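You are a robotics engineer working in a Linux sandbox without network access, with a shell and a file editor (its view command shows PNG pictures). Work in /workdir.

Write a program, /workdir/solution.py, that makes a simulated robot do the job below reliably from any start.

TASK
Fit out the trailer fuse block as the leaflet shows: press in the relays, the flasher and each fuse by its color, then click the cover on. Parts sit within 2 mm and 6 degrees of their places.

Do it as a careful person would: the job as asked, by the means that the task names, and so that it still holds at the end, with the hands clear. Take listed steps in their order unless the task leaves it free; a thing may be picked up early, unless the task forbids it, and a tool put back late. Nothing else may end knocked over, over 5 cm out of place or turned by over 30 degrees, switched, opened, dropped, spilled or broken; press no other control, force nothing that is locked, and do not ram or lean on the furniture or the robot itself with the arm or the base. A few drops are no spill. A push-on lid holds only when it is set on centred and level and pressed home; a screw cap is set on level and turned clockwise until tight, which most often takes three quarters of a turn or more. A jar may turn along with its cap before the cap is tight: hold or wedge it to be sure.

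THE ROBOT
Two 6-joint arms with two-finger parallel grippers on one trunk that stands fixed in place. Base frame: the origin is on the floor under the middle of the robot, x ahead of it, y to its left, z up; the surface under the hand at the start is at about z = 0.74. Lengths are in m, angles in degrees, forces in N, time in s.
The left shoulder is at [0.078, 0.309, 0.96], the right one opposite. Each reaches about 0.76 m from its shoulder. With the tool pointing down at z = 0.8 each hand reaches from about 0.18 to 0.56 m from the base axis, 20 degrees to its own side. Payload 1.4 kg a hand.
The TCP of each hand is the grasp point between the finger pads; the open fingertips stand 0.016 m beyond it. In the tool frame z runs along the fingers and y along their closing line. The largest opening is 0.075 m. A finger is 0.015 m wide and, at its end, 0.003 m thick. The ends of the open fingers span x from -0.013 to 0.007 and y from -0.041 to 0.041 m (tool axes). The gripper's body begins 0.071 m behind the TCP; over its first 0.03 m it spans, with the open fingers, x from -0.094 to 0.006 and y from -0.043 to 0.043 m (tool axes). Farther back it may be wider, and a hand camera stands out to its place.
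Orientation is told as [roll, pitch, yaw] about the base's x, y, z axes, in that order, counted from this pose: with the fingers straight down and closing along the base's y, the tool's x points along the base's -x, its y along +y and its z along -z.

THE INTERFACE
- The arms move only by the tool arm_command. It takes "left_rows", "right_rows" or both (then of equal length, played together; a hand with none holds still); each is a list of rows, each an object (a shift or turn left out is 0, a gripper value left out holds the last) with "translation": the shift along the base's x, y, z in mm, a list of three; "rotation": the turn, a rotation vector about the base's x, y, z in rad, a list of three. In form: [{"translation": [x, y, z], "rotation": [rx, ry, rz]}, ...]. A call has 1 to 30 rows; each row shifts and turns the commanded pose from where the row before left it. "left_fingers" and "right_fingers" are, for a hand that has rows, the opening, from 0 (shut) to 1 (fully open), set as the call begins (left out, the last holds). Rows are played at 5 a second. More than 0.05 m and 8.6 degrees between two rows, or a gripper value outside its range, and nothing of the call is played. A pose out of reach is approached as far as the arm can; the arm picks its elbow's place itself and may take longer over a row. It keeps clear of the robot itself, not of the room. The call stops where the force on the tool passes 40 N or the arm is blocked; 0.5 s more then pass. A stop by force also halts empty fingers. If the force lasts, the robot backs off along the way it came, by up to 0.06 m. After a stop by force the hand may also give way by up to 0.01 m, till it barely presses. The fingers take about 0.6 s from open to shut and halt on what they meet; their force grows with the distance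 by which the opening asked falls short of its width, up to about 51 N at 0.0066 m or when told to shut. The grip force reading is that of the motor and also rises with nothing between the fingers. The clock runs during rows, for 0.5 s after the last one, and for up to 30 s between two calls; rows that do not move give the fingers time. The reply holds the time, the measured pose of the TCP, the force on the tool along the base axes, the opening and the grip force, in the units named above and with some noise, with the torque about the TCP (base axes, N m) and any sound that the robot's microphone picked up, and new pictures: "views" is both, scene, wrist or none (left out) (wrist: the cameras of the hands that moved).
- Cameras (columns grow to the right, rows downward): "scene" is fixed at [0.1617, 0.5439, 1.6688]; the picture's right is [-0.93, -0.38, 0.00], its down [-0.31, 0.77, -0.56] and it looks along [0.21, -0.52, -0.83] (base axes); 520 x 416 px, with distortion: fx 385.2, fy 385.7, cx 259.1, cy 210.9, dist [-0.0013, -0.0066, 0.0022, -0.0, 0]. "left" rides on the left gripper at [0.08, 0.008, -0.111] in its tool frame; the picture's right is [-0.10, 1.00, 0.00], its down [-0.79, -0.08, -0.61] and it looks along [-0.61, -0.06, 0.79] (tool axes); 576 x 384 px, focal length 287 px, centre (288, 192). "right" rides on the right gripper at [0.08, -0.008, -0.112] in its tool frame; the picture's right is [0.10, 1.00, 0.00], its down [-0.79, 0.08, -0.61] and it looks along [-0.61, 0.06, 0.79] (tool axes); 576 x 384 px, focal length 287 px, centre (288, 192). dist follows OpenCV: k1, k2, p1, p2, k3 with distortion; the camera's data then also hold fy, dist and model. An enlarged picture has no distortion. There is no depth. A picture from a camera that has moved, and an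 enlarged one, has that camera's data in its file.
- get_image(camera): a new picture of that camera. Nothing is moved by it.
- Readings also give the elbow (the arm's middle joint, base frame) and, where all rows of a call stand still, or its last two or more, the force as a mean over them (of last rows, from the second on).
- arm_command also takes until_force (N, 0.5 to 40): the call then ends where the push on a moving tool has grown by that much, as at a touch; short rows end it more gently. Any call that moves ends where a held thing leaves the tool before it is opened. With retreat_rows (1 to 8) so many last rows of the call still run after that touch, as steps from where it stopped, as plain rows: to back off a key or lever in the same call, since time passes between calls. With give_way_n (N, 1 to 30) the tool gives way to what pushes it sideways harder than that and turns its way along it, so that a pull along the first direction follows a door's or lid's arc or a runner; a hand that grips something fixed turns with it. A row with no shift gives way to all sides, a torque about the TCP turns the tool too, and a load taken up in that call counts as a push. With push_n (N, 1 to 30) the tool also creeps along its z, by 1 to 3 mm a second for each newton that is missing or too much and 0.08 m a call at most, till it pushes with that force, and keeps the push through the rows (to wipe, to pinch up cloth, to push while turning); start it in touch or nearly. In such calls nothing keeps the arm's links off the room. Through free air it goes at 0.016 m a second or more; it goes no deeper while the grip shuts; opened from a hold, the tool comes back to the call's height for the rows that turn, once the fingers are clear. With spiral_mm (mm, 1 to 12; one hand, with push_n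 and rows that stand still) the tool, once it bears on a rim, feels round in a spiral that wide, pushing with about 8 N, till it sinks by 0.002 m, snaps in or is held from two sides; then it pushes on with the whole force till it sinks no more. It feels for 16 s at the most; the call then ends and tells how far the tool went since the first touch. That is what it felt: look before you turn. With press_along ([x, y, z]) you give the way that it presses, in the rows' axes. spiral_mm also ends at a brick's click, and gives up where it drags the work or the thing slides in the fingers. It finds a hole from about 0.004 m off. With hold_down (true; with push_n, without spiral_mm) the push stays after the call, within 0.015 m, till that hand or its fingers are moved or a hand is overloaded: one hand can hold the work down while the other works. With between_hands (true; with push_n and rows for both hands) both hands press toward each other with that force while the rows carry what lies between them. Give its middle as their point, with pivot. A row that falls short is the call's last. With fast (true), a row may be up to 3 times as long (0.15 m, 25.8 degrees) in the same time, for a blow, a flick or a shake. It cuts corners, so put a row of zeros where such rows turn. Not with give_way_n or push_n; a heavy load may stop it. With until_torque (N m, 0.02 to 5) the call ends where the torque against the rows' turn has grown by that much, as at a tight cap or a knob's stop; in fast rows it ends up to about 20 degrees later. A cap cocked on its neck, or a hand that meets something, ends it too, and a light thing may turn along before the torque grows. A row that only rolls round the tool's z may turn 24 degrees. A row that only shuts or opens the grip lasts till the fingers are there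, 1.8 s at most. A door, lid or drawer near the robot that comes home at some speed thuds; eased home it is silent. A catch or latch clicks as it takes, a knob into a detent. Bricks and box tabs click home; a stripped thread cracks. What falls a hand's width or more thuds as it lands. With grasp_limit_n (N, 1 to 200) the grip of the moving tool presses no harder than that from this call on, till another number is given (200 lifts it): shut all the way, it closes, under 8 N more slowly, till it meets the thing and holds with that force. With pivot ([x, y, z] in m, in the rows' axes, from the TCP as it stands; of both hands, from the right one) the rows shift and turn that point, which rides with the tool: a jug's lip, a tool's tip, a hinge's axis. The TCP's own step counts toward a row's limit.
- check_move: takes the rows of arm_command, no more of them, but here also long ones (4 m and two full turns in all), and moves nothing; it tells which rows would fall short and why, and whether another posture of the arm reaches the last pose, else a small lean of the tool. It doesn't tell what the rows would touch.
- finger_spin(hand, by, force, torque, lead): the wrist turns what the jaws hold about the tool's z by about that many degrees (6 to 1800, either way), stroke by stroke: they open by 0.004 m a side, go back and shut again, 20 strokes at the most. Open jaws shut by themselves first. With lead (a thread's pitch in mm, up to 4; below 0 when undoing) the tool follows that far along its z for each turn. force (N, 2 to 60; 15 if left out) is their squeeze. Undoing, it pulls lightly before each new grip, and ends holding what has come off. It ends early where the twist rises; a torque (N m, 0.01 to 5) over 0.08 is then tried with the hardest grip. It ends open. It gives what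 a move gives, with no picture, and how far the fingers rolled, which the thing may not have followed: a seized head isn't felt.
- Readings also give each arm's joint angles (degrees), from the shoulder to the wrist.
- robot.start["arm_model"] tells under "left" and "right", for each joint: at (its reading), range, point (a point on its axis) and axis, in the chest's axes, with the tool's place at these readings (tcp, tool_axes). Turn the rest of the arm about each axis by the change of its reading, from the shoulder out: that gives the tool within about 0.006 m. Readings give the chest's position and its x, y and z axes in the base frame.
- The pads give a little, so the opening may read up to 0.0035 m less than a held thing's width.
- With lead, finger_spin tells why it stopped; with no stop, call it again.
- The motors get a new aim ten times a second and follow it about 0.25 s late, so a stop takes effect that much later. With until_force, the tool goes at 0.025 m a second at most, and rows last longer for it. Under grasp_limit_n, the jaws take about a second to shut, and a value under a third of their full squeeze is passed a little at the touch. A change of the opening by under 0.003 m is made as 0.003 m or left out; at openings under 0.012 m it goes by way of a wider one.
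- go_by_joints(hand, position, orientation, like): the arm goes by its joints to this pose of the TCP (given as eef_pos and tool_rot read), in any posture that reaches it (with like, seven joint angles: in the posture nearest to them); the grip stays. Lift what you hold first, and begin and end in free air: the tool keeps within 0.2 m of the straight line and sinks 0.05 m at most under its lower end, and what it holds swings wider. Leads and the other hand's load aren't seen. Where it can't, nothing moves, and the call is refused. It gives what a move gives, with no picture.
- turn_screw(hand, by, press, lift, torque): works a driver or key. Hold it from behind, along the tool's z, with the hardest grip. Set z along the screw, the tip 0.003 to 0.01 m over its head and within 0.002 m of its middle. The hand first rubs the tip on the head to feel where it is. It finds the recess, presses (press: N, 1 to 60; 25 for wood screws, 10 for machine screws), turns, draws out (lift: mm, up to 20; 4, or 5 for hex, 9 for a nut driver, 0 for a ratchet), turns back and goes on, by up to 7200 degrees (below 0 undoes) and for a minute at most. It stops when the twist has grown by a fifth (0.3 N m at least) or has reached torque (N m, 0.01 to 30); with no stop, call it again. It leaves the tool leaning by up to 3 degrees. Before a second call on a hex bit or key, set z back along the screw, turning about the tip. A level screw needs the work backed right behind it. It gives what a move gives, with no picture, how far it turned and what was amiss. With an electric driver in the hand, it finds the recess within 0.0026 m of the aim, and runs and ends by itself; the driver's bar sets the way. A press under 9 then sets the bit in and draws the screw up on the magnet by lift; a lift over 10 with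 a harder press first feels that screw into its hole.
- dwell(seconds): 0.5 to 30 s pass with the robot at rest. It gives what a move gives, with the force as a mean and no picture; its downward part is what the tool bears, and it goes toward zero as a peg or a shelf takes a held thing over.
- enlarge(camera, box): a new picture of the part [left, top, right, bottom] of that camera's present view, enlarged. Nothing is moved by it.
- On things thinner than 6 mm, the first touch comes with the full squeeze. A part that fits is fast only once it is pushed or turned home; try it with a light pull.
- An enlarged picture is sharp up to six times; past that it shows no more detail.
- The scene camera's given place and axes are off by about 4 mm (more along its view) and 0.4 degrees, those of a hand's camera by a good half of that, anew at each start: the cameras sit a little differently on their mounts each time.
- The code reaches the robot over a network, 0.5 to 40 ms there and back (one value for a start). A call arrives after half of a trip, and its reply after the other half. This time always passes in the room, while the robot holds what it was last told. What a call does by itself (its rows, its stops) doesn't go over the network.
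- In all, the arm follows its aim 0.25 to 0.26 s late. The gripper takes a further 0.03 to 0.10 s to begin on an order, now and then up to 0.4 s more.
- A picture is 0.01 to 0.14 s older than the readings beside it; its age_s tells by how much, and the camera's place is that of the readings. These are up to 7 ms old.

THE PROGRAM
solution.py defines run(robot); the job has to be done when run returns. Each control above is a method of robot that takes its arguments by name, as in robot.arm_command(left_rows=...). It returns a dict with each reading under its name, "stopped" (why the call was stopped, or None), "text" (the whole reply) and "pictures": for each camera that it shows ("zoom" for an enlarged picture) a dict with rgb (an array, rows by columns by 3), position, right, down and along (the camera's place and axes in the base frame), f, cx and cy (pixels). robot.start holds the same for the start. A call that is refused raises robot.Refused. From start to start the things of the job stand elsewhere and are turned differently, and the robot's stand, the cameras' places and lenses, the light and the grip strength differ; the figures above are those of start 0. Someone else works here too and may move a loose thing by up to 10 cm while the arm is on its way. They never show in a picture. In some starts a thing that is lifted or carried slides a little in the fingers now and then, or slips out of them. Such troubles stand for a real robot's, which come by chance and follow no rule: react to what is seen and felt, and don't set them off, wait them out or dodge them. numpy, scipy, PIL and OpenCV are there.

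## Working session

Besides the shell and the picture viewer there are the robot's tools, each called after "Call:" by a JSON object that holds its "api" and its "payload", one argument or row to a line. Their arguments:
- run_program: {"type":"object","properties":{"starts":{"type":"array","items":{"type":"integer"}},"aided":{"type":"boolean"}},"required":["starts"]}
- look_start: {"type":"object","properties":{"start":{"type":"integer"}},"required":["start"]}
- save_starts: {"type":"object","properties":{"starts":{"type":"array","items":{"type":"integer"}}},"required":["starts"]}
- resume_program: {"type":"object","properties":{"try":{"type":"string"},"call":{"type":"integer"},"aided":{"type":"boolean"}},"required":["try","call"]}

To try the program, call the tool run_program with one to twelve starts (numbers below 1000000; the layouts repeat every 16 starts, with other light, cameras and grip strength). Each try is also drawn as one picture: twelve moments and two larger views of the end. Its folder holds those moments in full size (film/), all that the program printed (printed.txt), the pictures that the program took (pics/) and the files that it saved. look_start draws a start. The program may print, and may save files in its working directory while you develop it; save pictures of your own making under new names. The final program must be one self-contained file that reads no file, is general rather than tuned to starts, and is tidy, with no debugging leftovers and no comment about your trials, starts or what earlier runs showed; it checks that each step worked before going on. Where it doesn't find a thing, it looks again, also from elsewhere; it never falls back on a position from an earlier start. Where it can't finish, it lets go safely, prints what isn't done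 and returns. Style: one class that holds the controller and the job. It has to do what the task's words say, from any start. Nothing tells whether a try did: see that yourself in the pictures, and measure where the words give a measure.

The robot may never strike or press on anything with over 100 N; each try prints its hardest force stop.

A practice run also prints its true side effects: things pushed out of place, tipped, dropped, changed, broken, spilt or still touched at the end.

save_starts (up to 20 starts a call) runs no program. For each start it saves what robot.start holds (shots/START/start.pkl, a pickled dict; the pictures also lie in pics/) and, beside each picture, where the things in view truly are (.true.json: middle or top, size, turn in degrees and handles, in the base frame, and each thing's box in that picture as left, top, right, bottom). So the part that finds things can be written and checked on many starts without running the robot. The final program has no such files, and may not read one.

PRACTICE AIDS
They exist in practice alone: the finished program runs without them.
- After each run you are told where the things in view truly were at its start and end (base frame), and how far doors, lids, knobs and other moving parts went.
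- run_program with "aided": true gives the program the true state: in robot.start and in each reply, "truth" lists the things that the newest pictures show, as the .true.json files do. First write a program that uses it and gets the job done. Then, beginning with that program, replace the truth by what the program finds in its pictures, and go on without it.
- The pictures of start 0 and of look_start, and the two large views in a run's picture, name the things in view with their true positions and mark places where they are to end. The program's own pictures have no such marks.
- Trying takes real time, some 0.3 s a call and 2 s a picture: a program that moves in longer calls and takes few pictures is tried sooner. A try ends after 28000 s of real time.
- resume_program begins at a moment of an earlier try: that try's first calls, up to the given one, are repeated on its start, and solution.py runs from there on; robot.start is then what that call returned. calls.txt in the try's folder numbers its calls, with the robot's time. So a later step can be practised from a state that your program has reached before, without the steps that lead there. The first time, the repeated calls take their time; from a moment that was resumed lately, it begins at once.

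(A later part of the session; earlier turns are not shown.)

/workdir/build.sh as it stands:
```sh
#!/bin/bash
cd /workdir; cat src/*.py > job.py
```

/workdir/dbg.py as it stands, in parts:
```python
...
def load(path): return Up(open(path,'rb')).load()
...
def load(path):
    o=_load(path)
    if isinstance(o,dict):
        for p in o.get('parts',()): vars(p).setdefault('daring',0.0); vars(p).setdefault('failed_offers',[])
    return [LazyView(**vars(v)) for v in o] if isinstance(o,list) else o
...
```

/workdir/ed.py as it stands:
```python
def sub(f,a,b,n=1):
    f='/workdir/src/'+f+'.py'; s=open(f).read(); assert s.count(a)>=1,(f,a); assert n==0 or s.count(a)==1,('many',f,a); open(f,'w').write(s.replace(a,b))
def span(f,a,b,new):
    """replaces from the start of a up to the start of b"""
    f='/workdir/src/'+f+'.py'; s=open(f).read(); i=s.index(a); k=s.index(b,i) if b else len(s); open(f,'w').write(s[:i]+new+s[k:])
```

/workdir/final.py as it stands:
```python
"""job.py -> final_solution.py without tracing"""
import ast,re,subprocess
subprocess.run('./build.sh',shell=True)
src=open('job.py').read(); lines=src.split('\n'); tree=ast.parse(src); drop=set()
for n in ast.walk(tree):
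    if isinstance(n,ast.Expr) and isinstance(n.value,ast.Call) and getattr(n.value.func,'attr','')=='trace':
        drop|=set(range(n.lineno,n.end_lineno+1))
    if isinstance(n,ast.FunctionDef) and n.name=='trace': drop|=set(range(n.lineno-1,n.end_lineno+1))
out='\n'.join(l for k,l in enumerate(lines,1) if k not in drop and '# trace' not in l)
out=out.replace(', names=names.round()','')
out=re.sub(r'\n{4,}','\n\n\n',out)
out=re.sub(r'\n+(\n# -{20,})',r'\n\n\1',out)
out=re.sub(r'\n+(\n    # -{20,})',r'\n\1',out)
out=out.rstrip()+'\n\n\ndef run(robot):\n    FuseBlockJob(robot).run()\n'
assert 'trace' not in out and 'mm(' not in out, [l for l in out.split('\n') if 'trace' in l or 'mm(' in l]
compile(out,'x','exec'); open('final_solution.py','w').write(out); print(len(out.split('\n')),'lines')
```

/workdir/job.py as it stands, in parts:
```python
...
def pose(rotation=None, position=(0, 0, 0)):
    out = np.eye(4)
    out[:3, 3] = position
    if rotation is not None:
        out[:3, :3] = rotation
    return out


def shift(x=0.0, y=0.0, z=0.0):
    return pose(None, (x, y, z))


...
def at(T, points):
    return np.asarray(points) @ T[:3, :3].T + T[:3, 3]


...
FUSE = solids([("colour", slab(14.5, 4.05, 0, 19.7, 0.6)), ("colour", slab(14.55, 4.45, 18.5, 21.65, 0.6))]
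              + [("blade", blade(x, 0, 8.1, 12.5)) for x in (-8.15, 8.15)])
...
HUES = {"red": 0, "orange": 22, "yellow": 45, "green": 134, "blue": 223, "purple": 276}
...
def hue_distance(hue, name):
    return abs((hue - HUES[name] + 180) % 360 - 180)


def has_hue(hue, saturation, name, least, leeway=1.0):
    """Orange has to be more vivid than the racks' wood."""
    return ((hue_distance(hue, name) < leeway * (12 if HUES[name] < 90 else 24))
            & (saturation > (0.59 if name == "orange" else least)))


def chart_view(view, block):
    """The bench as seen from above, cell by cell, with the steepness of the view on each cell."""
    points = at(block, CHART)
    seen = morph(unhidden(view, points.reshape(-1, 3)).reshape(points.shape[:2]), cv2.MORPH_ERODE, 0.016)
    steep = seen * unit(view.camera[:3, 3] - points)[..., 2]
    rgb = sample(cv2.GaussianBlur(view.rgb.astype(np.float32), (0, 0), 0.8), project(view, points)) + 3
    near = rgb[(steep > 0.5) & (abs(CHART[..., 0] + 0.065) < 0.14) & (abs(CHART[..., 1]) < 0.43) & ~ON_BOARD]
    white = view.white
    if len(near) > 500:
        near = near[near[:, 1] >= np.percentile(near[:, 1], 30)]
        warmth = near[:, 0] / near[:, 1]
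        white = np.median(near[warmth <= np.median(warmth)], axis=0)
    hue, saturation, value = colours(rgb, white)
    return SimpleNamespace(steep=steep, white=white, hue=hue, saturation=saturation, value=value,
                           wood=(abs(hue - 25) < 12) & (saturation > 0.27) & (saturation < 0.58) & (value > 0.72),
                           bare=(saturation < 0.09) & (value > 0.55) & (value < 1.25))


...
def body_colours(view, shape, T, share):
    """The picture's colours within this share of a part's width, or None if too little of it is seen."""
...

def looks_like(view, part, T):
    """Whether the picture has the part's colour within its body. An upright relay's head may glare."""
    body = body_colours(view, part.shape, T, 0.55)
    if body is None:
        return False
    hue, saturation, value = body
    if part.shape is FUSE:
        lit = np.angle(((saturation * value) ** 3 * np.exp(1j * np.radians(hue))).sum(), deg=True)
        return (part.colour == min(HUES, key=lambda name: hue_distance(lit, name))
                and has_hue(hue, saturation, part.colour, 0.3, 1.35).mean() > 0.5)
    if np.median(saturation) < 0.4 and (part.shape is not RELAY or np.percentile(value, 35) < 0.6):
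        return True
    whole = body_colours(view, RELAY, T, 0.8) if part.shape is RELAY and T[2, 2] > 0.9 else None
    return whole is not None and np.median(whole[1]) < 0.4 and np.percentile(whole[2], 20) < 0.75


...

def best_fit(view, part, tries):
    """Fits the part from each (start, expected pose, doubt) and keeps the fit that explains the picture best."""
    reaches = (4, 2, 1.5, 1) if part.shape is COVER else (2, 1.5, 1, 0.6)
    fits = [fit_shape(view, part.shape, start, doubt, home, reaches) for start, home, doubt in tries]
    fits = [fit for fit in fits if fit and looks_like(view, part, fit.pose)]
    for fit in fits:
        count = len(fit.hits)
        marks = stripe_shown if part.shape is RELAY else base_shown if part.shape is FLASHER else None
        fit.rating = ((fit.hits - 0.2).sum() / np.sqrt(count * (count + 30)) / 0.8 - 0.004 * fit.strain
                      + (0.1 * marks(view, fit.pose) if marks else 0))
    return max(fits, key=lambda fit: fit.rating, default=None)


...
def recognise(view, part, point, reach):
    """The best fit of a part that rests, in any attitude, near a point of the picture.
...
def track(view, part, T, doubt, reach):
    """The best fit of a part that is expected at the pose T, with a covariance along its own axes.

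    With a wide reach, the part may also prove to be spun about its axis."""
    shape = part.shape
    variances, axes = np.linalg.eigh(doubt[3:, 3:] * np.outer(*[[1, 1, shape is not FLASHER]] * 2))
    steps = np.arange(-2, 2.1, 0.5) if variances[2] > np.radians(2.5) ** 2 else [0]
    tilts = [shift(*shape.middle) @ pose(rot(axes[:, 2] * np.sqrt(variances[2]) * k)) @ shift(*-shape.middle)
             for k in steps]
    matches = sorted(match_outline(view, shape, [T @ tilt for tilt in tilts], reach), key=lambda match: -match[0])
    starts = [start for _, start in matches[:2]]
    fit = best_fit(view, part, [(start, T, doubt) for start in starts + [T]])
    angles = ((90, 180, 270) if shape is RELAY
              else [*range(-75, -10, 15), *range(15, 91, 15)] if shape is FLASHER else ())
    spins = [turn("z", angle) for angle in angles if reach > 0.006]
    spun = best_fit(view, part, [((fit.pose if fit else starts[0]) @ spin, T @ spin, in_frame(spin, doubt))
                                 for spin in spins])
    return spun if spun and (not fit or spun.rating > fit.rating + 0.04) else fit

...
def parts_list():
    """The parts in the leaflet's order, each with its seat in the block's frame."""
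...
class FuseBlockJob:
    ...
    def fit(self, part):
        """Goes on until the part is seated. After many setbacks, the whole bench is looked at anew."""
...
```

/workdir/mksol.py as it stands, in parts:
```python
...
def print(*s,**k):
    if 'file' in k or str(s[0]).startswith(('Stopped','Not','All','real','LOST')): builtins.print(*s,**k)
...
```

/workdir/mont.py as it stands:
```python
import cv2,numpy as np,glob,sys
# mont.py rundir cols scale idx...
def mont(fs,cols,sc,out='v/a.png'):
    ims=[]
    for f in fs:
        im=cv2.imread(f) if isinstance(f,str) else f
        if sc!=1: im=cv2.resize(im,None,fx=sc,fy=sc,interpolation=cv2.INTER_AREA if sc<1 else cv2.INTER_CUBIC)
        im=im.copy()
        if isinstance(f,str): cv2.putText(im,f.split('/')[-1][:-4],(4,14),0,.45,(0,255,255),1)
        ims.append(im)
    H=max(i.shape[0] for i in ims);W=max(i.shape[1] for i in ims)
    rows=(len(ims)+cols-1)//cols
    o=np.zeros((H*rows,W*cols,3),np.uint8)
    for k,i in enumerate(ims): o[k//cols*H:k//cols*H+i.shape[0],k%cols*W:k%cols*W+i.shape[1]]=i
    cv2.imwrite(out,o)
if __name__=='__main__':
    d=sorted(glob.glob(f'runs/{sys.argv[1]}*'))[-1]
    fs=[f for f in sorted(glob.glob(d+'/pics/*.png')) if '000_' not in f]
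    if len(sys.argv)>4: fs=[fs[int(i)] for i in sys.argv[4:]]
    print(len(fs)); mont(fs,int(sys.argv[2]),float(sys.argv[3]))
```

```bash
cd /workdir && export OMP_NUM_THREADS=1 && cat > t78.py <<'E'
from job import *
import json
np.set_printoptions(precision=2,suppress=True,linewidth=200)
d='runs/062_start207/pics/'
def V(k):
    j=json.load(open(d+k+'.json')); R=np.array([j['right'],j['down'],j['along']]).T
    u,_,w=np.linalg.svd(R)
    return SimpleNamespace(camera=pose(u@w,j['position']),f=j['f'],centre=np.array([j['cx'],j['cy']])-.5,rgb=cv2.imread(d+k+'.png')[...,::-1].copy(),screens=[],tops=[])
w=[]
for k in ('951_right','955_right','957_left','953_left'):
    v=V(k); v.white=np.array([150,150,150.]); w.append(chart_view(v,shift(.6,-.23,.777)).white)
print(w)
part=[p for p in parts_list() if p.colour=='orange'][0]
import job
ok=job.looks_like
for k in (911,913,920,922,926,928,933,935,939,941,945,947,990,992):
    v=V(f'{k}_zoom'); v.white=w[0] if k<960 else w[2]
    job.looks_like=lambda *a:True
    f=recognise(v,part,np.array([.516,-.024,.744]),.03)
    h,s,val=body_colours(v,FUSE,f.pose,.55)
    lit=np.angle(((s*val)**3*np.exp(1j*np.radians(h))).sum(),deg=True)
    print(k,round(f.rating,2),ok(v,part,f.pose),'lit %.1f'%lit,'share %.2f'%has_hue(h,s,'orange',.3,1.35).mean(),np.percentile(h,[10,50,90]),np.percentile(s,[10,50,90]),np.percentile(val,[10,50,90]), at(f.pose,FUSE.middle)*1000)
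E
python3 t78.py
```

```text
[array([137.19, 140.51, 133.76], dtype=float32), array([123.46, 126.78, 120.38], dtype=float32), array([195.98, 192.4 , 182.89], dtype=float32), array([208.56, 204.85, 194.58], dtype=float32)]
911 0.47 True lit 18.6 share 0.66 [11.38 17.29 21.01] [0.26 0.78 0.86] [0.31 0.91 1.47] [516.42 -33.72 739.61]
913 0.62 True lit 16.2 share 0.54 [11.05 15.16 19.35] [0.2  0.63 0.8 ] [0.24 0.84 1.55] [514.92 -34.88 739.42]
920 0.45 True lit 18.5 share 0.66 [11.21 16.78 20.95] [0.27 0.76 0.88] [0.3  0.85 1.38] [515.51 -34.49 739.43]
922 0.59 False lit 15.0 share 0.46 [10.73 14.56 18.99] [0.18 0.56 0.76] [0.25 0.71 1.61] [515.55 -34.38 739.06]
926 0.54 True lit 17.7 share 0.58 [11.02 15.83 20.66] [0.23 0.67 0.87] [0.43 0.92 1.62] [516.41 -34.09 740.58]
928 0.64 False lit 16.5 share 0.49 [10.59 14.47 19.57] [0.19 0.56 0.82] [0.31 0.74 1.53] [513.66 -37.68 739.4 ]
933 0.52 True lit 17.9 share 1.00 [17.23 17.91 18.7 ] [0.74 0.76 0.77] [0.82 0.92 1.01] [517.45 -32.37 739.93]
935 0.25 True lit 19.8 share 0.97 [16.76 19.86 22.29] [0.62 0.65 0.69] [0.23 0.26 0.29] [553.31 -31.42 748.09]
939 0.55 True lit 18.3 share 1.00 [17.52 18.32 19.  ] [0.75 0.77 0.79] [0.88 0.97 1.05] [516.18 -34.54 741.21]
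941 0.4 False lit 15.1 share 0.21 [13.11 14.46 15.9 ] [0.51 0.55 0.65] [0.64 0.78 1.05] [516.67 -31.08 739.6 ]
945 0.62 False lit 16.0 share 0.48 [11.57 15.49 18.54] [0.26 0.58 0.78] [0.36 1.33 1.88] [515.2  -32.99 740.12]
947 0.67 True lit 14.5 share 0.51 [10.56 14.52 18.59] [0.16 0.59 0.79] [0.33 0.66 1.55] [513.85 -33.92 740.14]
990 0.58 True lit 20.8 share 0.60 [17.02 19.67 23.59] [0.2  0.63 0.85] [0.89 1.29 1.32] [516.51 -33.1  737.31]
992 0.7 True lit 20.4 share 0.73 [15.71 19.96 23.29] [0.35 0.71 0.89] [0.63 1.   1.32] [515.61 -33.02 739.46]
```

```bash
cd /workdir && awk -F'[# ]' '$2>=112 && $2<=126' runs/061_start160/trace.txt | cut -c1-260 | head -30; sed -n 128,334p src/m_core.py
```

```text
#112 t182.4   nudge left [-0.04  0.03 -0.37  0.12  0.01  0.11] left [-0.07 -0.32  0.17 -0.72 -0.04 -0.01] lag [ 0.49  1.32 -1.07  0.4  -0.74  0.77]
#112 t182.4 approach left 0 [-3.4  0.1 -2.5]
#113 t183.5 shut left 0.027 off [-3.8, 0.4, -1.3, 0.0, -0.9, -0.1]
#114 t184.2   nudge left [ 0.   -0.61 -0.27  0.89  0.    0.  ] left [ 0.01 -0.5   0.32 -0.46  0.01  0.  ] lag [ 0.13 -1.99 -0.92  0.65 -0.05 -0.07]
#116 t185.5 hold left (np.float64(0.65), [0.4, -0.0, 15.8, 0.1, -0.1, 0.1]) (np.float64(0.65), [0.4, -0.0, 15.8, 0.1, -0.0, 0.1])
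#116 t185.5 meeting 6.1 (array([ 0., 20.,  0., 10.,  0.]), [480.0, 120.0, 840.0, -30.0, 0.0, 0.0])
#116 t185.5 travel left [0.48 0.12 0.84] ways 1 rows 5 needed -0.006 True
#118 t190.2 hold left (np.float64(0.75), [0.5, -0.0, 15.8, 0.1, 0.4, 0.0]) (np.float64(0.76), [0.5, -0.0, 15.7, 0.1, 0.6, 0.1])
#119 t191.5 travel right [0.38  0.129 0.861] ways 33 rows 31 needed 0.021 False
#119 t191.5 SETBACK left relay the right hand didn't get to the meeting
#120 t191.5 hold left (np.float64(0.75), [0.5, -0.0, 15.8, 0.1, 0.4, 0.0]) (np.float64(0.75), [0.5, -0.0, 15.7, 0.1, 0.5, 0.1])
#120 t191.5 meeting 7.5 (array([ 0., 20.,  0., 10.,  0.]), [435.0, -10.0, 840.0, -32.1, 15.6, 19.8])
#120 t191.5 travel left [ 0.435 -0.01   0.84 ] ways 1 rows 4 needed 0.022 True
#120 t191.5 travel right [ 0.24 -0.46  0.96] ways 1 rows 17 needed 0.022 True
#123 t201.3 hold left (np.float64(0.76), [0.3, -0.0, 15.9, 0.1, -0.2, 0.0]) (np.float64(0.76), [0.4, -0.0, 15.8, 0.1, -0.0, 0.0])
#123 t201.3 travel right [ 0.355 -0.023  0.894] ways 9 rows 27 needed 0.022 True
        """How far the aims have to be ahead of the joints to keep them turning this way (-1 to 1)."""
        return way * (np.where(way > 0, *self.arms[hand].friction[::-1]) + DRAG * abs(weight_on(hand, links)))

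    def anchor(self, hand):
        """Sets the arm's aim to where it stands, so that the aim is known."""
        arm = self.arms[hand]
        motors = np.clip(arm.motors, LOWEST, HIGHEST)
        T = forward(hand, motors)
        angles = Rotation.from_matrix((T @ DOWN)[:3, :3]).as_euler("xyz", degrees=True)
        self.note(self.robot.go_by_joints(hand=hand, position=T[:3, 3].tolist(), orientation=angles.tolist()))
        arm.aim = motors

    def send(self, hand, aims, opening=None, **options):
        """Plays joint aims, a row each. False if the arm was stopped or fell short; both arms then lose their aims."""
        arm = self.arms[hand]
        if arm.aim is None:
            self.anchor(hand)
        if opening is not None:
            options[f"{hand}_fingers"] = float(np.clip(opening / WIDEST, 0, 1))
        aims = np.clip(aims, LOWEST + 0.3, HIGHEST - 0.3)
        rows, last = [], forward(hand, arm.aim)
        for T in (forward(hand, aim) for aim in aims):
            move, turning = T[:3, 3] - last[:3, 3], rotvec(T[:3, :3] @ last[:3, :3].T)
            pieces = int(max(np.linalg.norm(move) / 0.049, np.linalg.norm(turning) / np.radians(8.5))) + 1
            rows += [{"translation": (move / pieces / MM).tolist(), "rotation": (turning / pieces).tolist()}] * pieces
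            last = T
        for first in range(0, len(rows), 30):
            try:
                reply = self.note(self.robot.arm_command(**{f"{hand}_rows": rows[first:first + 30]}, **options))
            except self.robot.Refused as refusal:
                reply = {"stopped": refusal, "text": ""}
            options.pop(f"{hand}_fingers", None)
            if reply["stopped"] or "short" in reply["text"]:
                self.trace("stopped", hand, reply["stopped"], [l for l in reply["text"].split("\n") if "short" in l])
                arm.aim = self.arms[OTHER[hand]].aim = None
                return False
        arm.aim = aims[-1]
        return True

    def follow(self, hand, path, **options):
        """Leads the links along a path of joint angles, each aim ahead of its joint by the friction."""
        arm = self.arms[hand]
        last, trend, aims = self.links(hand), arm.trend, []
        final = path[-1] - np.vstack([last, path])[-2]
        fast = int(abs(final).max() > 4)
        for links in [*path[:-1], *(path[-1] - np.outer((0.4, 0.12, 0) if fast else (0,), final))]:
            way = np.clip((links - last) / 0.04, -1, 1)
            trend = np.clip(trend + (links - last) / 0.125, -1, 1)
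            aims.append(self.motors_for(hand, links, trend) + self.lead(hand, links, way))
            last = links
        return self.send(hand, aims + aims[-1:] * fast, **options)

    def line(self, hand, start, goal, pace=0.03, turning=7.0):
        """Joint angles along a straight way, a row's worth apart."""
        count = int(max(np.linalg.norm(goal[:3, 3] - start[:3, 3]) / pace, angle_between(start, goal) / turning)) + 1
        return self.solve(hand, np.array([between(start, goal, (k + 1) / count) for k in range(count)]))

    def swing(self, hand, start, goal):
        """Joint angles along the way on which all joints turn evenly."""
        first, last = self.solve(hand, start), self.solve(hand, goal)
        fine = np.linspace(first, last, 13)
        poses = [forward(hand, q) for q in fine]
        count = max(max(np.linalg.norm(a[:3, 3] - b[:3, 3]) / 0.042, angle_between(a, b) / 7.5)
                    for a, b in zip(poses, poses[1:])) * 12
        return np.linspace(first, last, int(max(count, abs(last - first).max() / 12)) + 2)[1:]

    def glide(self, hand, goal, pace=0.02, **options):
        path = self.line(hand, self.tool(hand), goal, pace)
        return not np.isnan(path).any() and self.follow(hand, path, **options)

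    def nudge(self, hand, goal, free=True):
        """One small step to a pose. In free air, what the joints fall short by tells their friction."""
        arm = self.arms[hand]
        if arm.aim is None:
            self.anchor(hand)
        wanted = self.solve(hand, goal) - self.links(hand)
        if np.isnan(wanted).any():
            return False
        way = np.sign(wanted) * (abs(wanted) > 0.07)
        slack = self.play * (way - arm.trend) * abs(way) * [1, 0, 0, 0, 0.5, 1]
        lead = self.lead(hand, arm.motors, way)
        aim = np.where(way != 0, arm.motors + wanted + slack + lead, arm.aim)
        if not self.send(hand, [aim]):
            return False
        self.trace("  nudge", hand, wanted.round(2), "left", (self.solve(hand, goal) - self.links(hand)).round(2),
                   "lag", (aim - arm.motors).round(2))
        for j in np.flatnonzero(way * free):
            friction = arm.friction[int(way[j] > 0)]
            friction[j] = np.clip(friction[j] + 0.45 * way[j] * (aim - arm.motors - lead)[j],
                                  FRICTION[j] - 0.8, FRICTION[j] + 1.2)
        return True

    def close_in(self, hand, goal, back, distance, tolerance, tries, free=True):
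        """Nudges the fingers' ends to a distance from a pose, along back. Gives how far aside and short they stay."""
        aside = short = np.inf
        for _ in range(tries):
            if not self.nudge(hand, shift(*back * distance) @ goal, free):
                return np.inf, np.inf
            miss = at(self.tool(hand), TIP) - at(goal, TIP) - back * distance
            aside, short = np.linalg.norm(np.cross(miss, back)), miss @ back
            self.trace("approach", hand, round(distance, 3), (miss / MM).round(1))
            if aside < tolerance and (distance or abs(short) < tolerance):
                break
        return aside, short

    def travel(self, hand, goal, opening=None, beside=False):
        """Goes to a pose by the lowest way that keeps clear of the bench. The other arm makes room, unless beside."""
        if (opening is not None and opening < self.gap(hand) - 0.005
                and clearance(hand, goal[None], hand_balls(self.gap(hand)), STAND)[0] < 0.03):
            self.send(hand, [self.arms[hand].motors] * 2, opening)      # the robot reckons with the present opening
        other, start, ends = OTHER[hand], self.tool(hand), np.array([self.links(hand), self.solve(hand, goal)])
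        balls, boxes = self.loaded_hand(hand, max(self.gap(hand), opening or 0)), [CLUTTER] + self.obstacles()
        if joint_room(ends[1]) < 0:
            return False

        def apart(path):
            there = self.arm_balls(other, self.links(other), self.loaded_hand(other, self.gap(other)))
            return min(ball_distance(self.arm_balls(hand, q, balls), there) for q in path)

        def room_on(path):
            room = clearances(hand, np.array([self.pose_at(hand, q) for q in path]), balls, boxes).min(0)
            return np.r_[room, apart(path) - 0.008 if beside else 1]

        needed, ways = np.minimum(0.022, room_on(ends) - 0.002), []
        raised = [[shift(z=max(0, level - T[2, 3])) @ T for T in (start, goal)] for level in (0.85, 0.89, 0.94, 1.0)]
        homeward = [[raised[k][0], via[hand], raised[k][1]] for via in (REST, AWAY) for k in (0, 2)]
        bowed = [[shift(*bow) @ self.pose_at(hand, ends[0] + (ends[1] - ends[0]) * t)] for t in (0.7, 0.4)
                 for bow in itertools.product((0, -0.05, 0.05), (-0.07 * SIDE[hand], 0), (0.06, 0))]
        for stops in [[]] + raised + homeward + bowed:
            stops = [start] + [T for T in stops if joint_room(self.solve(hand, T)) > 1] + [goal]
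            path = np.vstack([self.swing(hand, a, b) for a, b in zip(stops, stops[1:]) if not np.allclose(a, b)]
                             or ends[1:])
            room = room_on(np.vstack([path, (path + np.vstack([ends[0], path[:-1]])) / 2]))
            ways.append(((room - needed).min(), (room >= np.minimum(needed, 0.006)).all(), path))
            if ways[-1][0] >= 0 or (len(ways) > 8 and any(way[1] for way in ways)):
                break
        _, passable, path = max(ways, key=lambda way: (way[1], way[0]))
        self.trace("travel", hand, goal[:3, 3].round(3), "ways", len(ways), "rows", len(path), "needed %.3f" % needed.min(), passable)
        if passable and not beside and apart(path) < 0.05:
            self.travel(other, AWAY[other], beside=True)
            passable = apart(path) > min(0.02, apart(ends[:1]) - 0.002)
        return passable and self.follow(hand, path, opening=opening)

    def loaded_hand(self, hand, gap):
        arm = self.arms[hand]
        return np.vstack([hand_balls(gap)] + ([moved(arm.held, part_balls(arm.load.shape))] if arm.load else []))

    def arm_balls(self, hand, links, balls):
        """Balls in the base frame that fill the arm's links, and then the hand's."""
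        return moved(shift(*self.arms[hand].base),
                     np.vstack([link_balls(hand, links), moved(forward(hand, links), balls)]))

    # ------------------------------------------------------------ calibration

    def sight_block(self, view, span=0.04):
        """Finds the block in a view and keeps the sighting for the calibration."""
        fit = find_block(view, inv(view.camera) @ self.block, span)
        if fit:
            sag, side = give(view.hand, view.motors, view.trend)
            self.sightings.append(SimpleNamespace(hand=view.hand, fit=fit, links=view.motors + sag, side=side))
            self.calibrate()
        return fit

    def calibrate(self):
        """Fits the block's place, the backlash, the arms' errors and the cameras' mounts to all sightings."""
        slop = np.diag(np.r_[[0.7 * MM] * 3, [np.radians(0.15)] * 3] ** 2)
        whiten = [np.linalg.inv(np.linalg.cholesky(slop + s.fit.spread)) for s in self.sightings]
        per_arm = np.r_[0.4, 0.5, 0.5, 4, 4, 4, np.array([3, 4, 3, 1.7, 1.7, 3.5]) * MM, [np.radians(0.25)] * 3]
        doubt = np.r_[0.2, 0.2, 0.5 * MM, 5, 1, [0.4] * 6, per_arm, per_arm]
        usual = np.r_[self.block[:2, 3], TABLE_Z + BLOCK_HEIGHT, np.zeros(len(doubt) - 3)]

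        def unpack(x):
            arms = {}
            for hand, y in zip(HANDS, x[11:].reshape(2, -1)):
                drift = (forward(hand, USUAL_POSTURE + y[:6]) - forward(hand, USUAL_POSTURE))[:3, 3]
                arms[hand] = y[:6], y[6:9] - drift, nominal_mount(hand) @ twist(y[9:])
            return shift(*x[:3]) @ turn("z", x[3]), PLAY * np.exp(x[4] + x[5:11]), arms

        def misfit(x):
            block, play, arms = unpack(x)
            out = [(x - usual) / doubt]
            for s, W in zip(self.sightings, whiten):
                offsets, base, mount = arms[s.hand]
                camera = shift(*base) @ forward(s.hand, s.links + offsets + play * s.side) @ mount
                miss = W @ untwist(inv(camera @ s.fit.pose) @ block)
                out.append(miss / (1 + (miss / 3) ** 2) ** 0.25)
            for hand, arm in self.arms.items():
                if arm.fingertips is not None:
                    tips = at(inv(arms[hand][2]), FINGERTIPS)
                    out.append((tips[:, :2] / tips[:, 2:] - arm.fingertips).ravel() / 0.001)
            return np.concatenate(out)

        x = least_squares(misfit, usual, x_scale=np.minimum(doubt, np.r_[0.01, 0.01, doubt[2:]]), max_nfev=12).x
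        self.block, self.play, arms = unpack(x)
        for hand, arm in self.arms.items():
            arm.offsets, arm.base, arm.mount = arms[hand]
        self.trace("calibrated", x[:4], "rms %.2f" % misfit(x)[len(x):].std(), self.play.round(2), *[(y[:6].round(1), (y[6:12] / MM).round(1)) for y in x[11:].reshape(2, -1)])

    def view_pose(self, hand, target, distance, yaw, lean, side=0.0, row=100):
        """The tool's pose from which its camera sees the target at this distance, in this picture row."""
        T = turn("z", yaw) @ turn("x", side) @ tool_pose((0, 0, 0), 0, lean)
        ray = unit(np.array([0, (row - 192) / 287, 1]))
        return shift(*(target - at(T @ self.arms[hand].mount, ray * distance))) @ T

    def trace(self, *words):
        pass
```

```bash
cd /workdir && export OMP_NUM_THREADS=1 && grep -n "has_hue\|best_fit(" -r src | cut -c1-170 && python3 - <<'E'
from ed import *
span('f_bench','def has_hue(','def chart_view(','''def has_hue(hue, saturation, name, least, leeway=1.0, expected=False):
    """Orange has to be more vivid than the racks' wood, unless it is expected at this very place."""
    return ((hue_distance(hue, name) < leeway * (12 if HUES[name] < 90 else 24))
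            & (saturation > (0.59 if name == "orange" and not expected else least)))


''')
sub('f_bench','def looks_like(view, part, T):','def looks_like(view, part, T, expected=False):')
sub('f_bench','part.colour, 0.3, 1.35).mean()','part.colour, 0.3, 1.35, expected).mean()')
sub('f_bench','def best_fit(view, part, tries):','def best_fit(view, part, tries, expected=False):')
sub('f_bench','looks_like(view, part, fit.pose)]','looks_like(view, part, fit.pose, expected)]')
sub('f_bench','for start in starts + [T]])','for start in starts + [T]], expected=reach < 0.01)')
E
./build.sh; sed -i 's/ok(v,part,f.pose),/ok(v,part,f.pose),ok(v,part,f.pose,True),/' t78.py; python3 t78.py | cut -c1-50
```

```text
src/f_bench.py:50:def has_hue(hue, saturation, name, least, leeway=1.0):
src/f_bench.py:84:        return (has_hue(seen.hue, seen.saturation, part.colour, 0.45)
src/f_bench.py:209:                and has_hue(hue, saturation, part.colour, 0.3, 1.35).mean() > 0.5)
src/f_bench.py:236:def best_fit(view, part, tries):
src/f_bench.py:277:        fit = best_fit(view, part, [(T, T, in_frame(T, doubt_of((4, 4, 3), (4, 4, 10)))) for T in starts])
src/f_bench.py:294:    return best_fit(view, cover, [(T, T, doubt_of(10, 6)) for _, T in matches[:16]])
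src/f_bench.py:308:    fit = best_fit(view, part, [(start, T, doubt) for start in starts + [T]])
src/f_bench.py:312:    spun = best_fit(view, part, [((fit.pose if fit else starts[0]) @ spin, T @ spin, in_frame(spin, doubt))
[array([137.19, 140.51, 133.76], dtype=float32), a
911 0.47 True True lit 18.6 share 0.66 [11.38 17.2
913 0.62 True True lit 16.2 share 0.54 [11.05 15.1
920 0.45 True True lit 18.5 share 0.66 [11.21 16.7
922 0.59 False True lit 15.0 share 0.46 [10.73 14.
926 0.54 True True lit 17.7 share 0.58 [11.02 15.8
928 0.64 False True lit 16.5 share 0.49 [10.59 14.
933 0.52 True True lit 17.9 share 1.00 [17.23 17.9
935 0.25 True True lit 19.8 share 0.97 [16.76 19.8
939 0.55 True True lit 18.3 share 1.00 [17.52 18.3
941 0.4 False True lit 15.1 share 0.21 [13.11 14.4
945 0.62 False True lit 16.0 share 0.48 [11.57 15.
947 0.67 True True lit 14.5 share 0.51 [10.56 14.5
990 0.58 True True lit 20.8 share 0.60 [17.02 19.6
992 0.7 True True lit 20.4 share 0.73 [15.71 19.96
```

```bash
cd /workdir && python3 final.py && python3 lint.py && awk 'length>120' final_solution.py | wc -l; cp final_solution.py final_063.py; cp final_solution.py solution.py; cp -r src src_063; rm -rf runs/062*/pics
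```

```text
2272 lines
unused def __init__
['FuseBlockJob']
0
```

Call:
{"api": "run_program", "payload": {
  "starts": [211,212,213,214]
}}

```text
start 211: the program ran to its end; ended at 896 s after 769 calls; force stops 0; side effects: none; picture: runs/063_start211/film.png
truly, at the start (base frame, m): maxi fuse middle [0.382, -0.115, 0.744], turned -8.0 degrees; maxi fuse middle [0.257, 0.098, 0.744], turned 33.0 degrees; maxi fuse middle [0.254, -0.113, 0.744], turned -154.0 degrees; maxi fuse middle [0.315, -0.021, 0.763], turned -90.0 degrees; maxi fuse middle [0.235, -0.041, 0.744], turned -65.0 degrees; maxi fuse middle [0.289, -0.264, 0.744], turned -60.0 degrees; cube relay middle [0.37, 0.074, 0.754], turned -163.0 degrees; cube relay middle [0.383, 0.012, 0.754], turned 22.0 degrees; flasher can middle [0.479, -0.034, 0.755], turned -22.0 degrees; fuse cover middle [0.364, -0.535, 0.776], turned 104.0 degrees; fuse leaflet middle [0.665, -0.033, 0.873], turned -96.0 degrees
truly, at the end (base frame, m): maxi fuse middle [0.427, -0.195, 0.781], turned 90.0 degrees; maxi fuse middle [0.427, -0.229, 0.781], turned 90.0 degrees; maxi fuse middle [0.427, -0.263, 0.781], turned 90.0 degrees; maxi fuse middle [0.427, -0.297, 0.781], turned -90.0 degrees; maxi fuse middle [0.427, -0.331, 0.781], turned 90.0 degrees; maxi fuse middle [0.427, -0.365, 0.781], turned 90.0 degrees; cube relay middle [0.475, -0.215, 0.784], turned -90.0 degrees; cube relay middle [0.475, -0.345, 0.784], turned -90.0 degrees; flasher can middle [0.475, -0.28, 0.786], turned 93.0 degrees; fuse cover middle [0.45, -0.28, 0.8], turned 90.0 degrees
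All parts are pressed in and the cover is on.

start 212: the program ran to its end; ended at 905 s after 826 calls; force stops 0; side effects: none; picture: runs/063_start212/film.png
truly, at the start (base frame, m): maxi fuse middle [0.373, 0.107, 0.744], turned -95.0 degrees; maxi fuse middle [0.238, 0.266, 0.744], turned -180.0 degrees; maxi fuse middle [0.255, 0.054, 0.744], turned -159.0 degrees; maxi fuse middle [0.26, 0.118, 0.744], turned -106.0 degrees; maxi fuse middle [0.373, 0.22, 0.744], turned 110.0 degrees; maxi fuse middle [0.314, -0.063, 0.744], turned -28.0 degrees; cube relay middle [0.547, 0.243, 0.754], turned 91.0 degrees; cube relay middle [0.513, 0.177, 0.754], turned -100.0 degrees; flasher can middle [0.507, 0.09, 0.755], turned 75.0 degrees; fuse cover middle [0.392, -0.409, 0.776], turned -113.0 degrees; fuse leaflet middle [0.681, 0.178, 0.873], turned -89.0 degrees; motor leaflet middle [0.666, -0.3, 0.873], turned 90.0 degrees
truly, at the end (base frame, m): maxi fuse middle [0.427, 0.005, 0.781], turned 90.0 degrees; maxi fuse middle [0.426, -0.029, 0.781], turned 90.0 degrees; maxi fuse middle [0.427, -0.063, 0.781], turned 90.0 degrees; maxi fuse middle [0.427, -0.097, 0.781], turned 90.0 degrees; maxi fuse middle [0.427, -0.131, 0.781], turned 90.0 degrees; maxi fuse middle [0.426, -0.165, 0.781], turned 90.0 degrees; cube relay middle [0.475, -0.015, 0.784], turned -90.0 degrees; cube relay middle [0.475, -0.145, 0.784], turned -89.0 degrees; flasher can middle [0.475, -0.08, 0.786], turned 89.0 degrees; fuse cover middle [0.45, -0.08, 0.8], turned -90.0 degrees; motor leaflet middle [0.666, -0.3, 0.873], turned 90.0 degrees; fuse leaflet middle [0.681, 0.178, 0.873], turned -89.0 degrees
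flasher: the right hand couldn't take it
All parts are pressed in and the cover is on.

start 213: the program ran to its end; ended at 936 s after 863 calls; force stops 0; side effects: none; picture: runs/063_start213/film.png
truly, at the start (base frame, m): maxi fuse middle [0.289, 0.106, 0.744], turned 0.0 degrees; maxi fuse middle [0.365, 0.227, 0.744], turned -142.0 degrees; maxi fuse middle [0.384, -0.112, 0.744], turned 73.0 degrees; maxi fuse middle [0.428, 0.125, 0.744], turned -14.0 degrees; maxi fuse middle [0.305, 0.205, 0.744], turned -102.0 degrees; maxi fuse middle [0.383, 0.005, 0.763], turned -85.0 degrees; cube relay middle [0.469, 0.228, 0.754], turned -165.0 degrees; cube relay middle [0.584, 0.11, 0.754], turned -156.0 degrees; flasher can middle [0.533, 0.024, 0.755], turned -105.0 degrees; fuse cover middle [0.422, -0.45, 0.776], turned -18.0 degrees
truly, at the end (base frame, m): maxi fuse middle [0.477, -0.095, 0.781], turned 90.0 degrees; maxi fuse middle [0.477, -0.129, 0.781], turned 90.0 degrees; maxi fuse middle [0.477, -0.163, 0.781], turned 90.0 degrees; maxi fuse middle [0.476, -0.197, 0.781], turned 90.0 degrees; maxi fuse middle [0.477, -0.231, 0.781], turned 90.0 degrees; maxi fuse middle [0.476, -0.265, 0.781], turned -90.0 degrees; cube relay middle [0.525, -0.245, 0.784], turned -90.0 degrees; cube relay middle [0.525, -0.115, 0.784], turned -89.0 degrees; flasher can middle [0.525, -0.18, 0.786], turned 89.0 degrees; fuse cover middle [0.5, -0.18, 0.8], turned 90.0 degrees
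right relay: the right hand couldn't take it
purple fuse: it is wedged fast
purple fuse: it is wedged fast
purple fuse: it is wedged fast
All parts are pressed in and the cover is on.

start 214: the program ran to its end; ended at 1075 s after 1092 calls; force stops 0; side effects: none; picture: runs/063_start214/film.png
truly, at the start (base frame, m): maxi fuse middle [0.256, 0.015, 0.744], turned 32.0 degrees; maxi fuse middle [0.395, 0.22, 0.744], turned -98.0 degrees; maxi fuse middle [0.346, -0.189, 0.744], turned 37.0 degrees; maxi fuse middle [0.247, -0.064, 0.744], turned 19.0 degrees; maxi fuse middle [0.357, 0.106, 0.744], turned 170.0 degrees; maxi fuse middle [0.356, -0.106, 0.744], turned -32.0 degrees; cube relay middle [0.5, 0.148, 0.754], turned 126.0 degrees; cube relay middle [0.435, 0.085, 0.765], turned -90.0 degrees; flasher can middle [0.495, 0.039, 0.755], turned 156.0 degrees; fuse cover middle [0.372, -0.413, 0.776], turned -2.0 degrees; fuse leaflet middle [0.651, 0.074, 0.873], turned -88.0 degrees
truly, at the end (base frame, m): maxi fuse middle [0.427, -0.095, 0.781], turned 90.0 degrees; maxi fuse middle [0.427, -0.129, 0.781], turned 90.0 degrees; maxi fuse middle [0.427, -0.163, 0.781], turned 90.0 degrees; maxi fuse middle [0.426, -0.197, 0.781], turned 90.0 degrees; maxi fuse middle [0.427, -0.231, 0.781], turned 90.0 degrees; maxi fuse middle [0.427, -0.265, 0.781], turned 90.0 degrees; cube relay middle [0.475, -0.115, 0.784], turned -90.0 degrees; cube relay middle [0.475, -0.245, 0.784], turned -89.0 degrees; flasher can middle [0.475, -0.18, 0.786], turned -91.0 degrees; fuse cover middle [0.45, -0.18, 0.8], turned 90.0 degrees; motor leaflet middle [0.666, -0.4, 0.873], turned 90.0 degrees; fuse leaflet middle [0.651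, 0.074, 0.873], turned -88.0 degrees
flasher: it doesn't go in
flasher: it doesn't go in
flasher: it isn't where it was seen
red fuse: the grasp missed
red fuse: it isn't where it was seen
All parts are pressed in and the cover is on.
```

```bash
cd /workdir; python3 - <<'E'
from mont import mont
import glob
fs=[]
for s in (211,212,213,214):
    z=sorted(glob.glob(f'runs/063_start{s}/pics/*_zoom.png'),key=lambda f:int(f.split('/')[-1].split('_')[0]))
    fs+=[z[-9],z[-2]]
mont(fs,4,.66)
E
```

```text
(no output)
```

View /workdir/v/a.png

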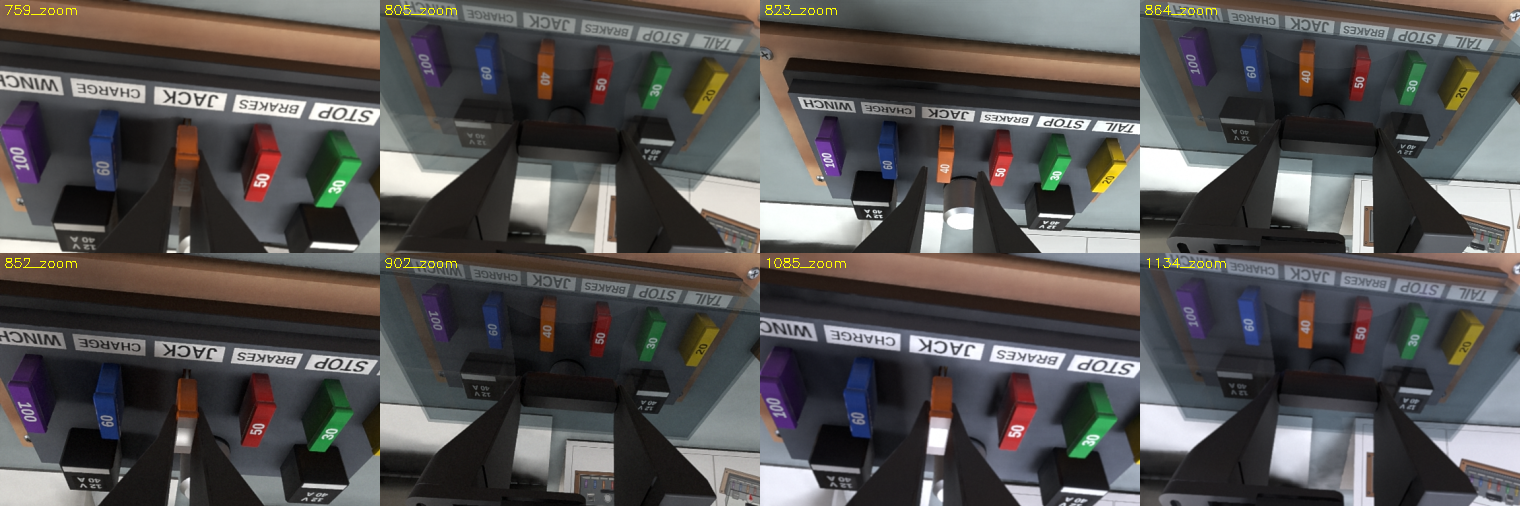

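```bash
cd /workdir && rm -rf runs/063*/pics
```

```text
(no output)
```

Call:
{"api": "run_program", "payload": {
  "starts": [215,216,217,218]
}}

```text
start 215: the program ran to its end; ended at 829 s after 810 calls; force stops 0; side effects: none; picture: runs/064_start215/film.png
truly, at the start (base frame, m): maxi fuse middle [0.266, 0.131, 0.744], turned 6.0 degrees; maxi fuse middle [0.381, 0.311, 0.744], turned -103.0 degrees; maxi fuse middle [0.295, -0.032, 0.744], turned -110.0 degrees; maxi fuse middle [0.3, 0.187, 0.744], turned -44.0 degrees; maxi fuse middle [0.412, 0.057, 0.744], turned -3.0 degrees; maxi fuse middle [0.285, 0.071, 0.744], turned -166.0 degrees; cube relay middle [0.528, 0.293, 0.754], turned -135.0 degrees; cube relay middle [0.441, 0.157, 0.754], turned 134.0 degrees; flasher can middle [0.446, 0.267, 0.755], turned 70.0 degrees; fuse cover middle [0.432, -0.452, 0.776], turned 136.0 degrees; fuse leaflet middle [0.731, 0.111, 0.873], turned -105.0 degrees
truly, at the end (base frame, m): maxi fuse middle [0.477, -0.045, 0.781], turned 90.0 degrees; maxi fuse middle [0.477, -0.079, 0.781], turned 90.0 degrees; maxi fuse middle [0.477, -0.113, 0.781], turned 90.0 degrees; maxi fuse middle [0.477, -0.147, 0.781], turned 90.0 degrees; maxi fuse middle [0.477, -0.181, 0.781], turned 90.0 degrees; maxi fuse middle [0.477, -0.215, 0.781], turned 90.0 degrees; cube relay middle [0.525, -0.195, 0.784], turned -89.0 degrees; cube relay middle [0.525, -0.065, 0.784], turned -90.0 degrees; flasher can middle [0.525, -0.13, 0.786], turned 90.0 degrees; fuse cover middle [0.5, -0.13, 0.8], turned 90.0 degrees
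yellow fuse: the right hand couldn't take it
All parts are pressed in and the cover is on.

start 216: the program ran to its end; ended at 834 s after 783 calls; force stops 0; side effects: none; picture: runs/064_start216/film.png
truly, at the start (base frame, m): maxi fuse middle [0.315, 0.041, 0.763], turned -90.0 degrees; maxi fuse middle [0.243, 0.218, 0.744], turned 28.0 degrees; maxi fuse middle [0.267, -0.057, 0.744], turned -167.0 degrees; maxi fuse middle [0.232, 0.109, 0.744], turned 128.0 degrees; maxi fuse middle [0.42, 0.262, 0.744], turned 140.0 degrees; maxi fuse middle [0.235, 0.007, 0.744], turned -174.0 degrees; cube relay middle [0.493, 0.092, 0.754], turned -19.0 degrees; cube relay middle [0.435, 0.085, 0.765], turned -90.0 degrees; flasher can middle [0.505, -0.025, 0.755], turned -6.0 degrees; fuse cover middle [0.421, -0.456, 0.776], turned -143.0 degrees; fuse leaflet middle [0.679, 0.065, 0.873], turned -84.0 degrees
truly, at the end (base frame, m): maxi fuse middle [0.427, -0.095, 0.781], turned -90.0 degrees; maxi fuse middle [0.427, -0.129, 0.781], turned 90.0 degrees; maxi fuse middle [0.427, -0.163, 0.781], turned 90.0 degrees; maxi fuse middle [0.427, -0.197, 0.781], turned 90.0 degrees; maxi fuse middle [0.426, -0.231, 0.781], turned 90.0 degrees; maxi fuse middle [0.427, -0.265, 0.781], turned 90.0 degrees; cube relay middle [0.475, -0.115, 0.784], turned -89.0 degrees; cube relay middle [0.475, -0.245, 0.784], turned -90.0 degrees; flasher can middle [0.475, -0.18, 0.786], turned 88.0 degrees; fuse cover middle [0.45, -0.18, 0.8], turned -90.0 degrees; motor leaflet middle [0.666, -0.4, 0.873], turned 90.0 degrees
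purple fuse: the right hand didn't get to the meeting
purple fuse: it slipped out of the fingers
All parts are pressed in and the cover is on.

start 217: the program ran to its end; ended at 1046 s after 1045 calls; force stops 0; side effects: none; picture: runs/064_start217/film.png
truly, at the start (base frame, m): maxi fuse middle [0.527, -0.13, 0.744], turned 175.0 degrees; maxi fuse middle [0.536, 0.107, 0.744], turned 149.0 degrees; maxi fuse middle [0.465, -0.135, 0.763], turned -90.0 degrees; maxi fuse middle [0.384, -0.008, 0.744], turned 159.0 degrees; maxi fuse middle [0.525, 0.039, 0.744], turned 79.0 degrees; maxi fuse middle [0.403, -0.213, 0.744], turned -63.0 degrees; cube relay middle [0.585, 0.047, 0.765], turned -90.0 degrees; cube relay middle [0.585, -0.015, 0.765], turned -90.0 degrees; flasher can middle [0.422, -0.314, 0.755], turned -129.0 degrees; fuse cover middle [0.541, -0.548, 0.776], turned 42.0 degrees
truly, at the end (base frame, m): maxi fuse middle [0.577, -0.195, 0.781], turned 90.0 degrees; maxi fuse middle [0.577, -0.229, 0.781], turned 90.0 degrees; maxi fuse middle [0.577, -0.263, 0.781], turned -90.0 degrees; maxi fuse middle [0.577, -0.297, 0.781], turned 90.0 degrees; maxi fuse middle [0.577, -0.331, 0.781], turned 90.0 degrees; maxi fuse middle [0.577, -0.365, 0.781], turned 90.0 degrees; cube relay middle [0.625, -0.215, 0.784], turned -90.0 degrees; cube relay middle [0.625, -0.345, 0.784], turned -90.0 degrees; flasher can middle [0.625, -0.28, 0.786], turned 91.0 degrees; fuse cover middle [0.6, -0.28, 0.8], turned 90.0 degrees
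yellow fuse: the grasp missed
yellow fuse: it is wedged fast
yellow fuse: the grasp missed
yellow fuse: it isn't where it was seen
yellow fuse: the grasp missed
yellow fuse: the grasp missed
yellow fuse: it doesn't go in
purple fuse: the right hand couldn't take it
All parts are pressed in and the cover is on.

start 218: the program ran to its end; ended at 1021 s after 946 calls; force stops 0; side effects: none; picture: runs/064_start218/film.png
truly, at the start (base frame, m): maxi fuse middle [0.303, -0.017, 0.744], turned -140.0 degrees; maxi fuse middle [0.307, 0.217, 0.744], turned -37.0 degrees; maxi fuse middle [0.287, -0.152, 0.744], turned -10.0 degrees; maxi fuse middle [0.308, 0.045, 0.744], turned -44.0 degrees; maxi fuse middle [0.287, 0.139, 0.744], turned 174.0 degrees; maxi fuse middle [0.384, -0.215, 0.744], turned -39.0 degrees; cube relay middle [0.542, 0.206, 0.754], turned -21.0 degrees; cube relay middle [0.573, 0.084, 0.754], turned 7.0 degrees; flasher can middle [0.304, -0.218, 0.755], turned -5.0 degrees; fuse cover middle [0.429, -0.573, 0.776], turned -162.0 degrees
truly, at the end (base frame, m): maxi fuse middle [0.477, -0.095, 0.781], turned 90.0 degrees; maxi fuse middle [0.477, -0.129, 0.781], turned 90.0 degrees; maxi fuse middle [0.477, -0.163, 0.781], turned 90.0 degrees; maxi fuse middle [0.477, -0.197, 0.781], turned 90.0 degrees; maxi fuse middle [0.477, -0.231, 0.781], turned 90.0 degrees; maxi fuse middle [0.477, -0.265, 0.781], turned 90.0 degrees; cube relay middle [0.525, -0.115, 0.784], turned -90.0 degrees; cube relay middle [0.525, -0.245, 0.784], turned -90.0 degrees; flasher can middle [0.525, -0.18, 0.786], turned 91.0 degrees; fuse cover middle [0.5, -0.18, 0.8], turned -90.0 degrees
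left relay: the grasp missed
left relay: the right hand couldn't take it
All parts are pressed in and the cover is on.
```

```bash
cd /workdir; python3 - <<'E'
from mont import mont
import glob,cv2,numpy as np
z=sorted(glob.glob(f'runs/064_start217/pics/*_zoom.png'),key=lambda f:int(f.split('/')[-1].split('_')[0]))
def yellow(f):
    h=cv2.cvtColor(cv2.imread(f),cv2.COLOR_BGR2HSV)[100:280,180:400]
    return ((abs(h[...,0].astype(int)-23)<5)&(h[...,1]>150)).mean()
fs=[f for f in z if yellow(f)>.03 and int(f.split('/')[-1].split('_')[0])>300][:36]
print([f.split('/')[-1][:4] for f in fs]); mont(fs,6,.42)
E
```

```text
['340_', '466_', '468_', '472_', '481_', '483_', '486_', '499_', '501_', '505_', '519_', '523_', '525_', '527_', '531_', '533_', '537_', '540_', '577_', '588_', '591_', '595_', '604_', '607_', '621_', '623_', '626_', '632_', '634_', '637_', '639_', '643_', '655_', '659_', '660_', '664_']
```

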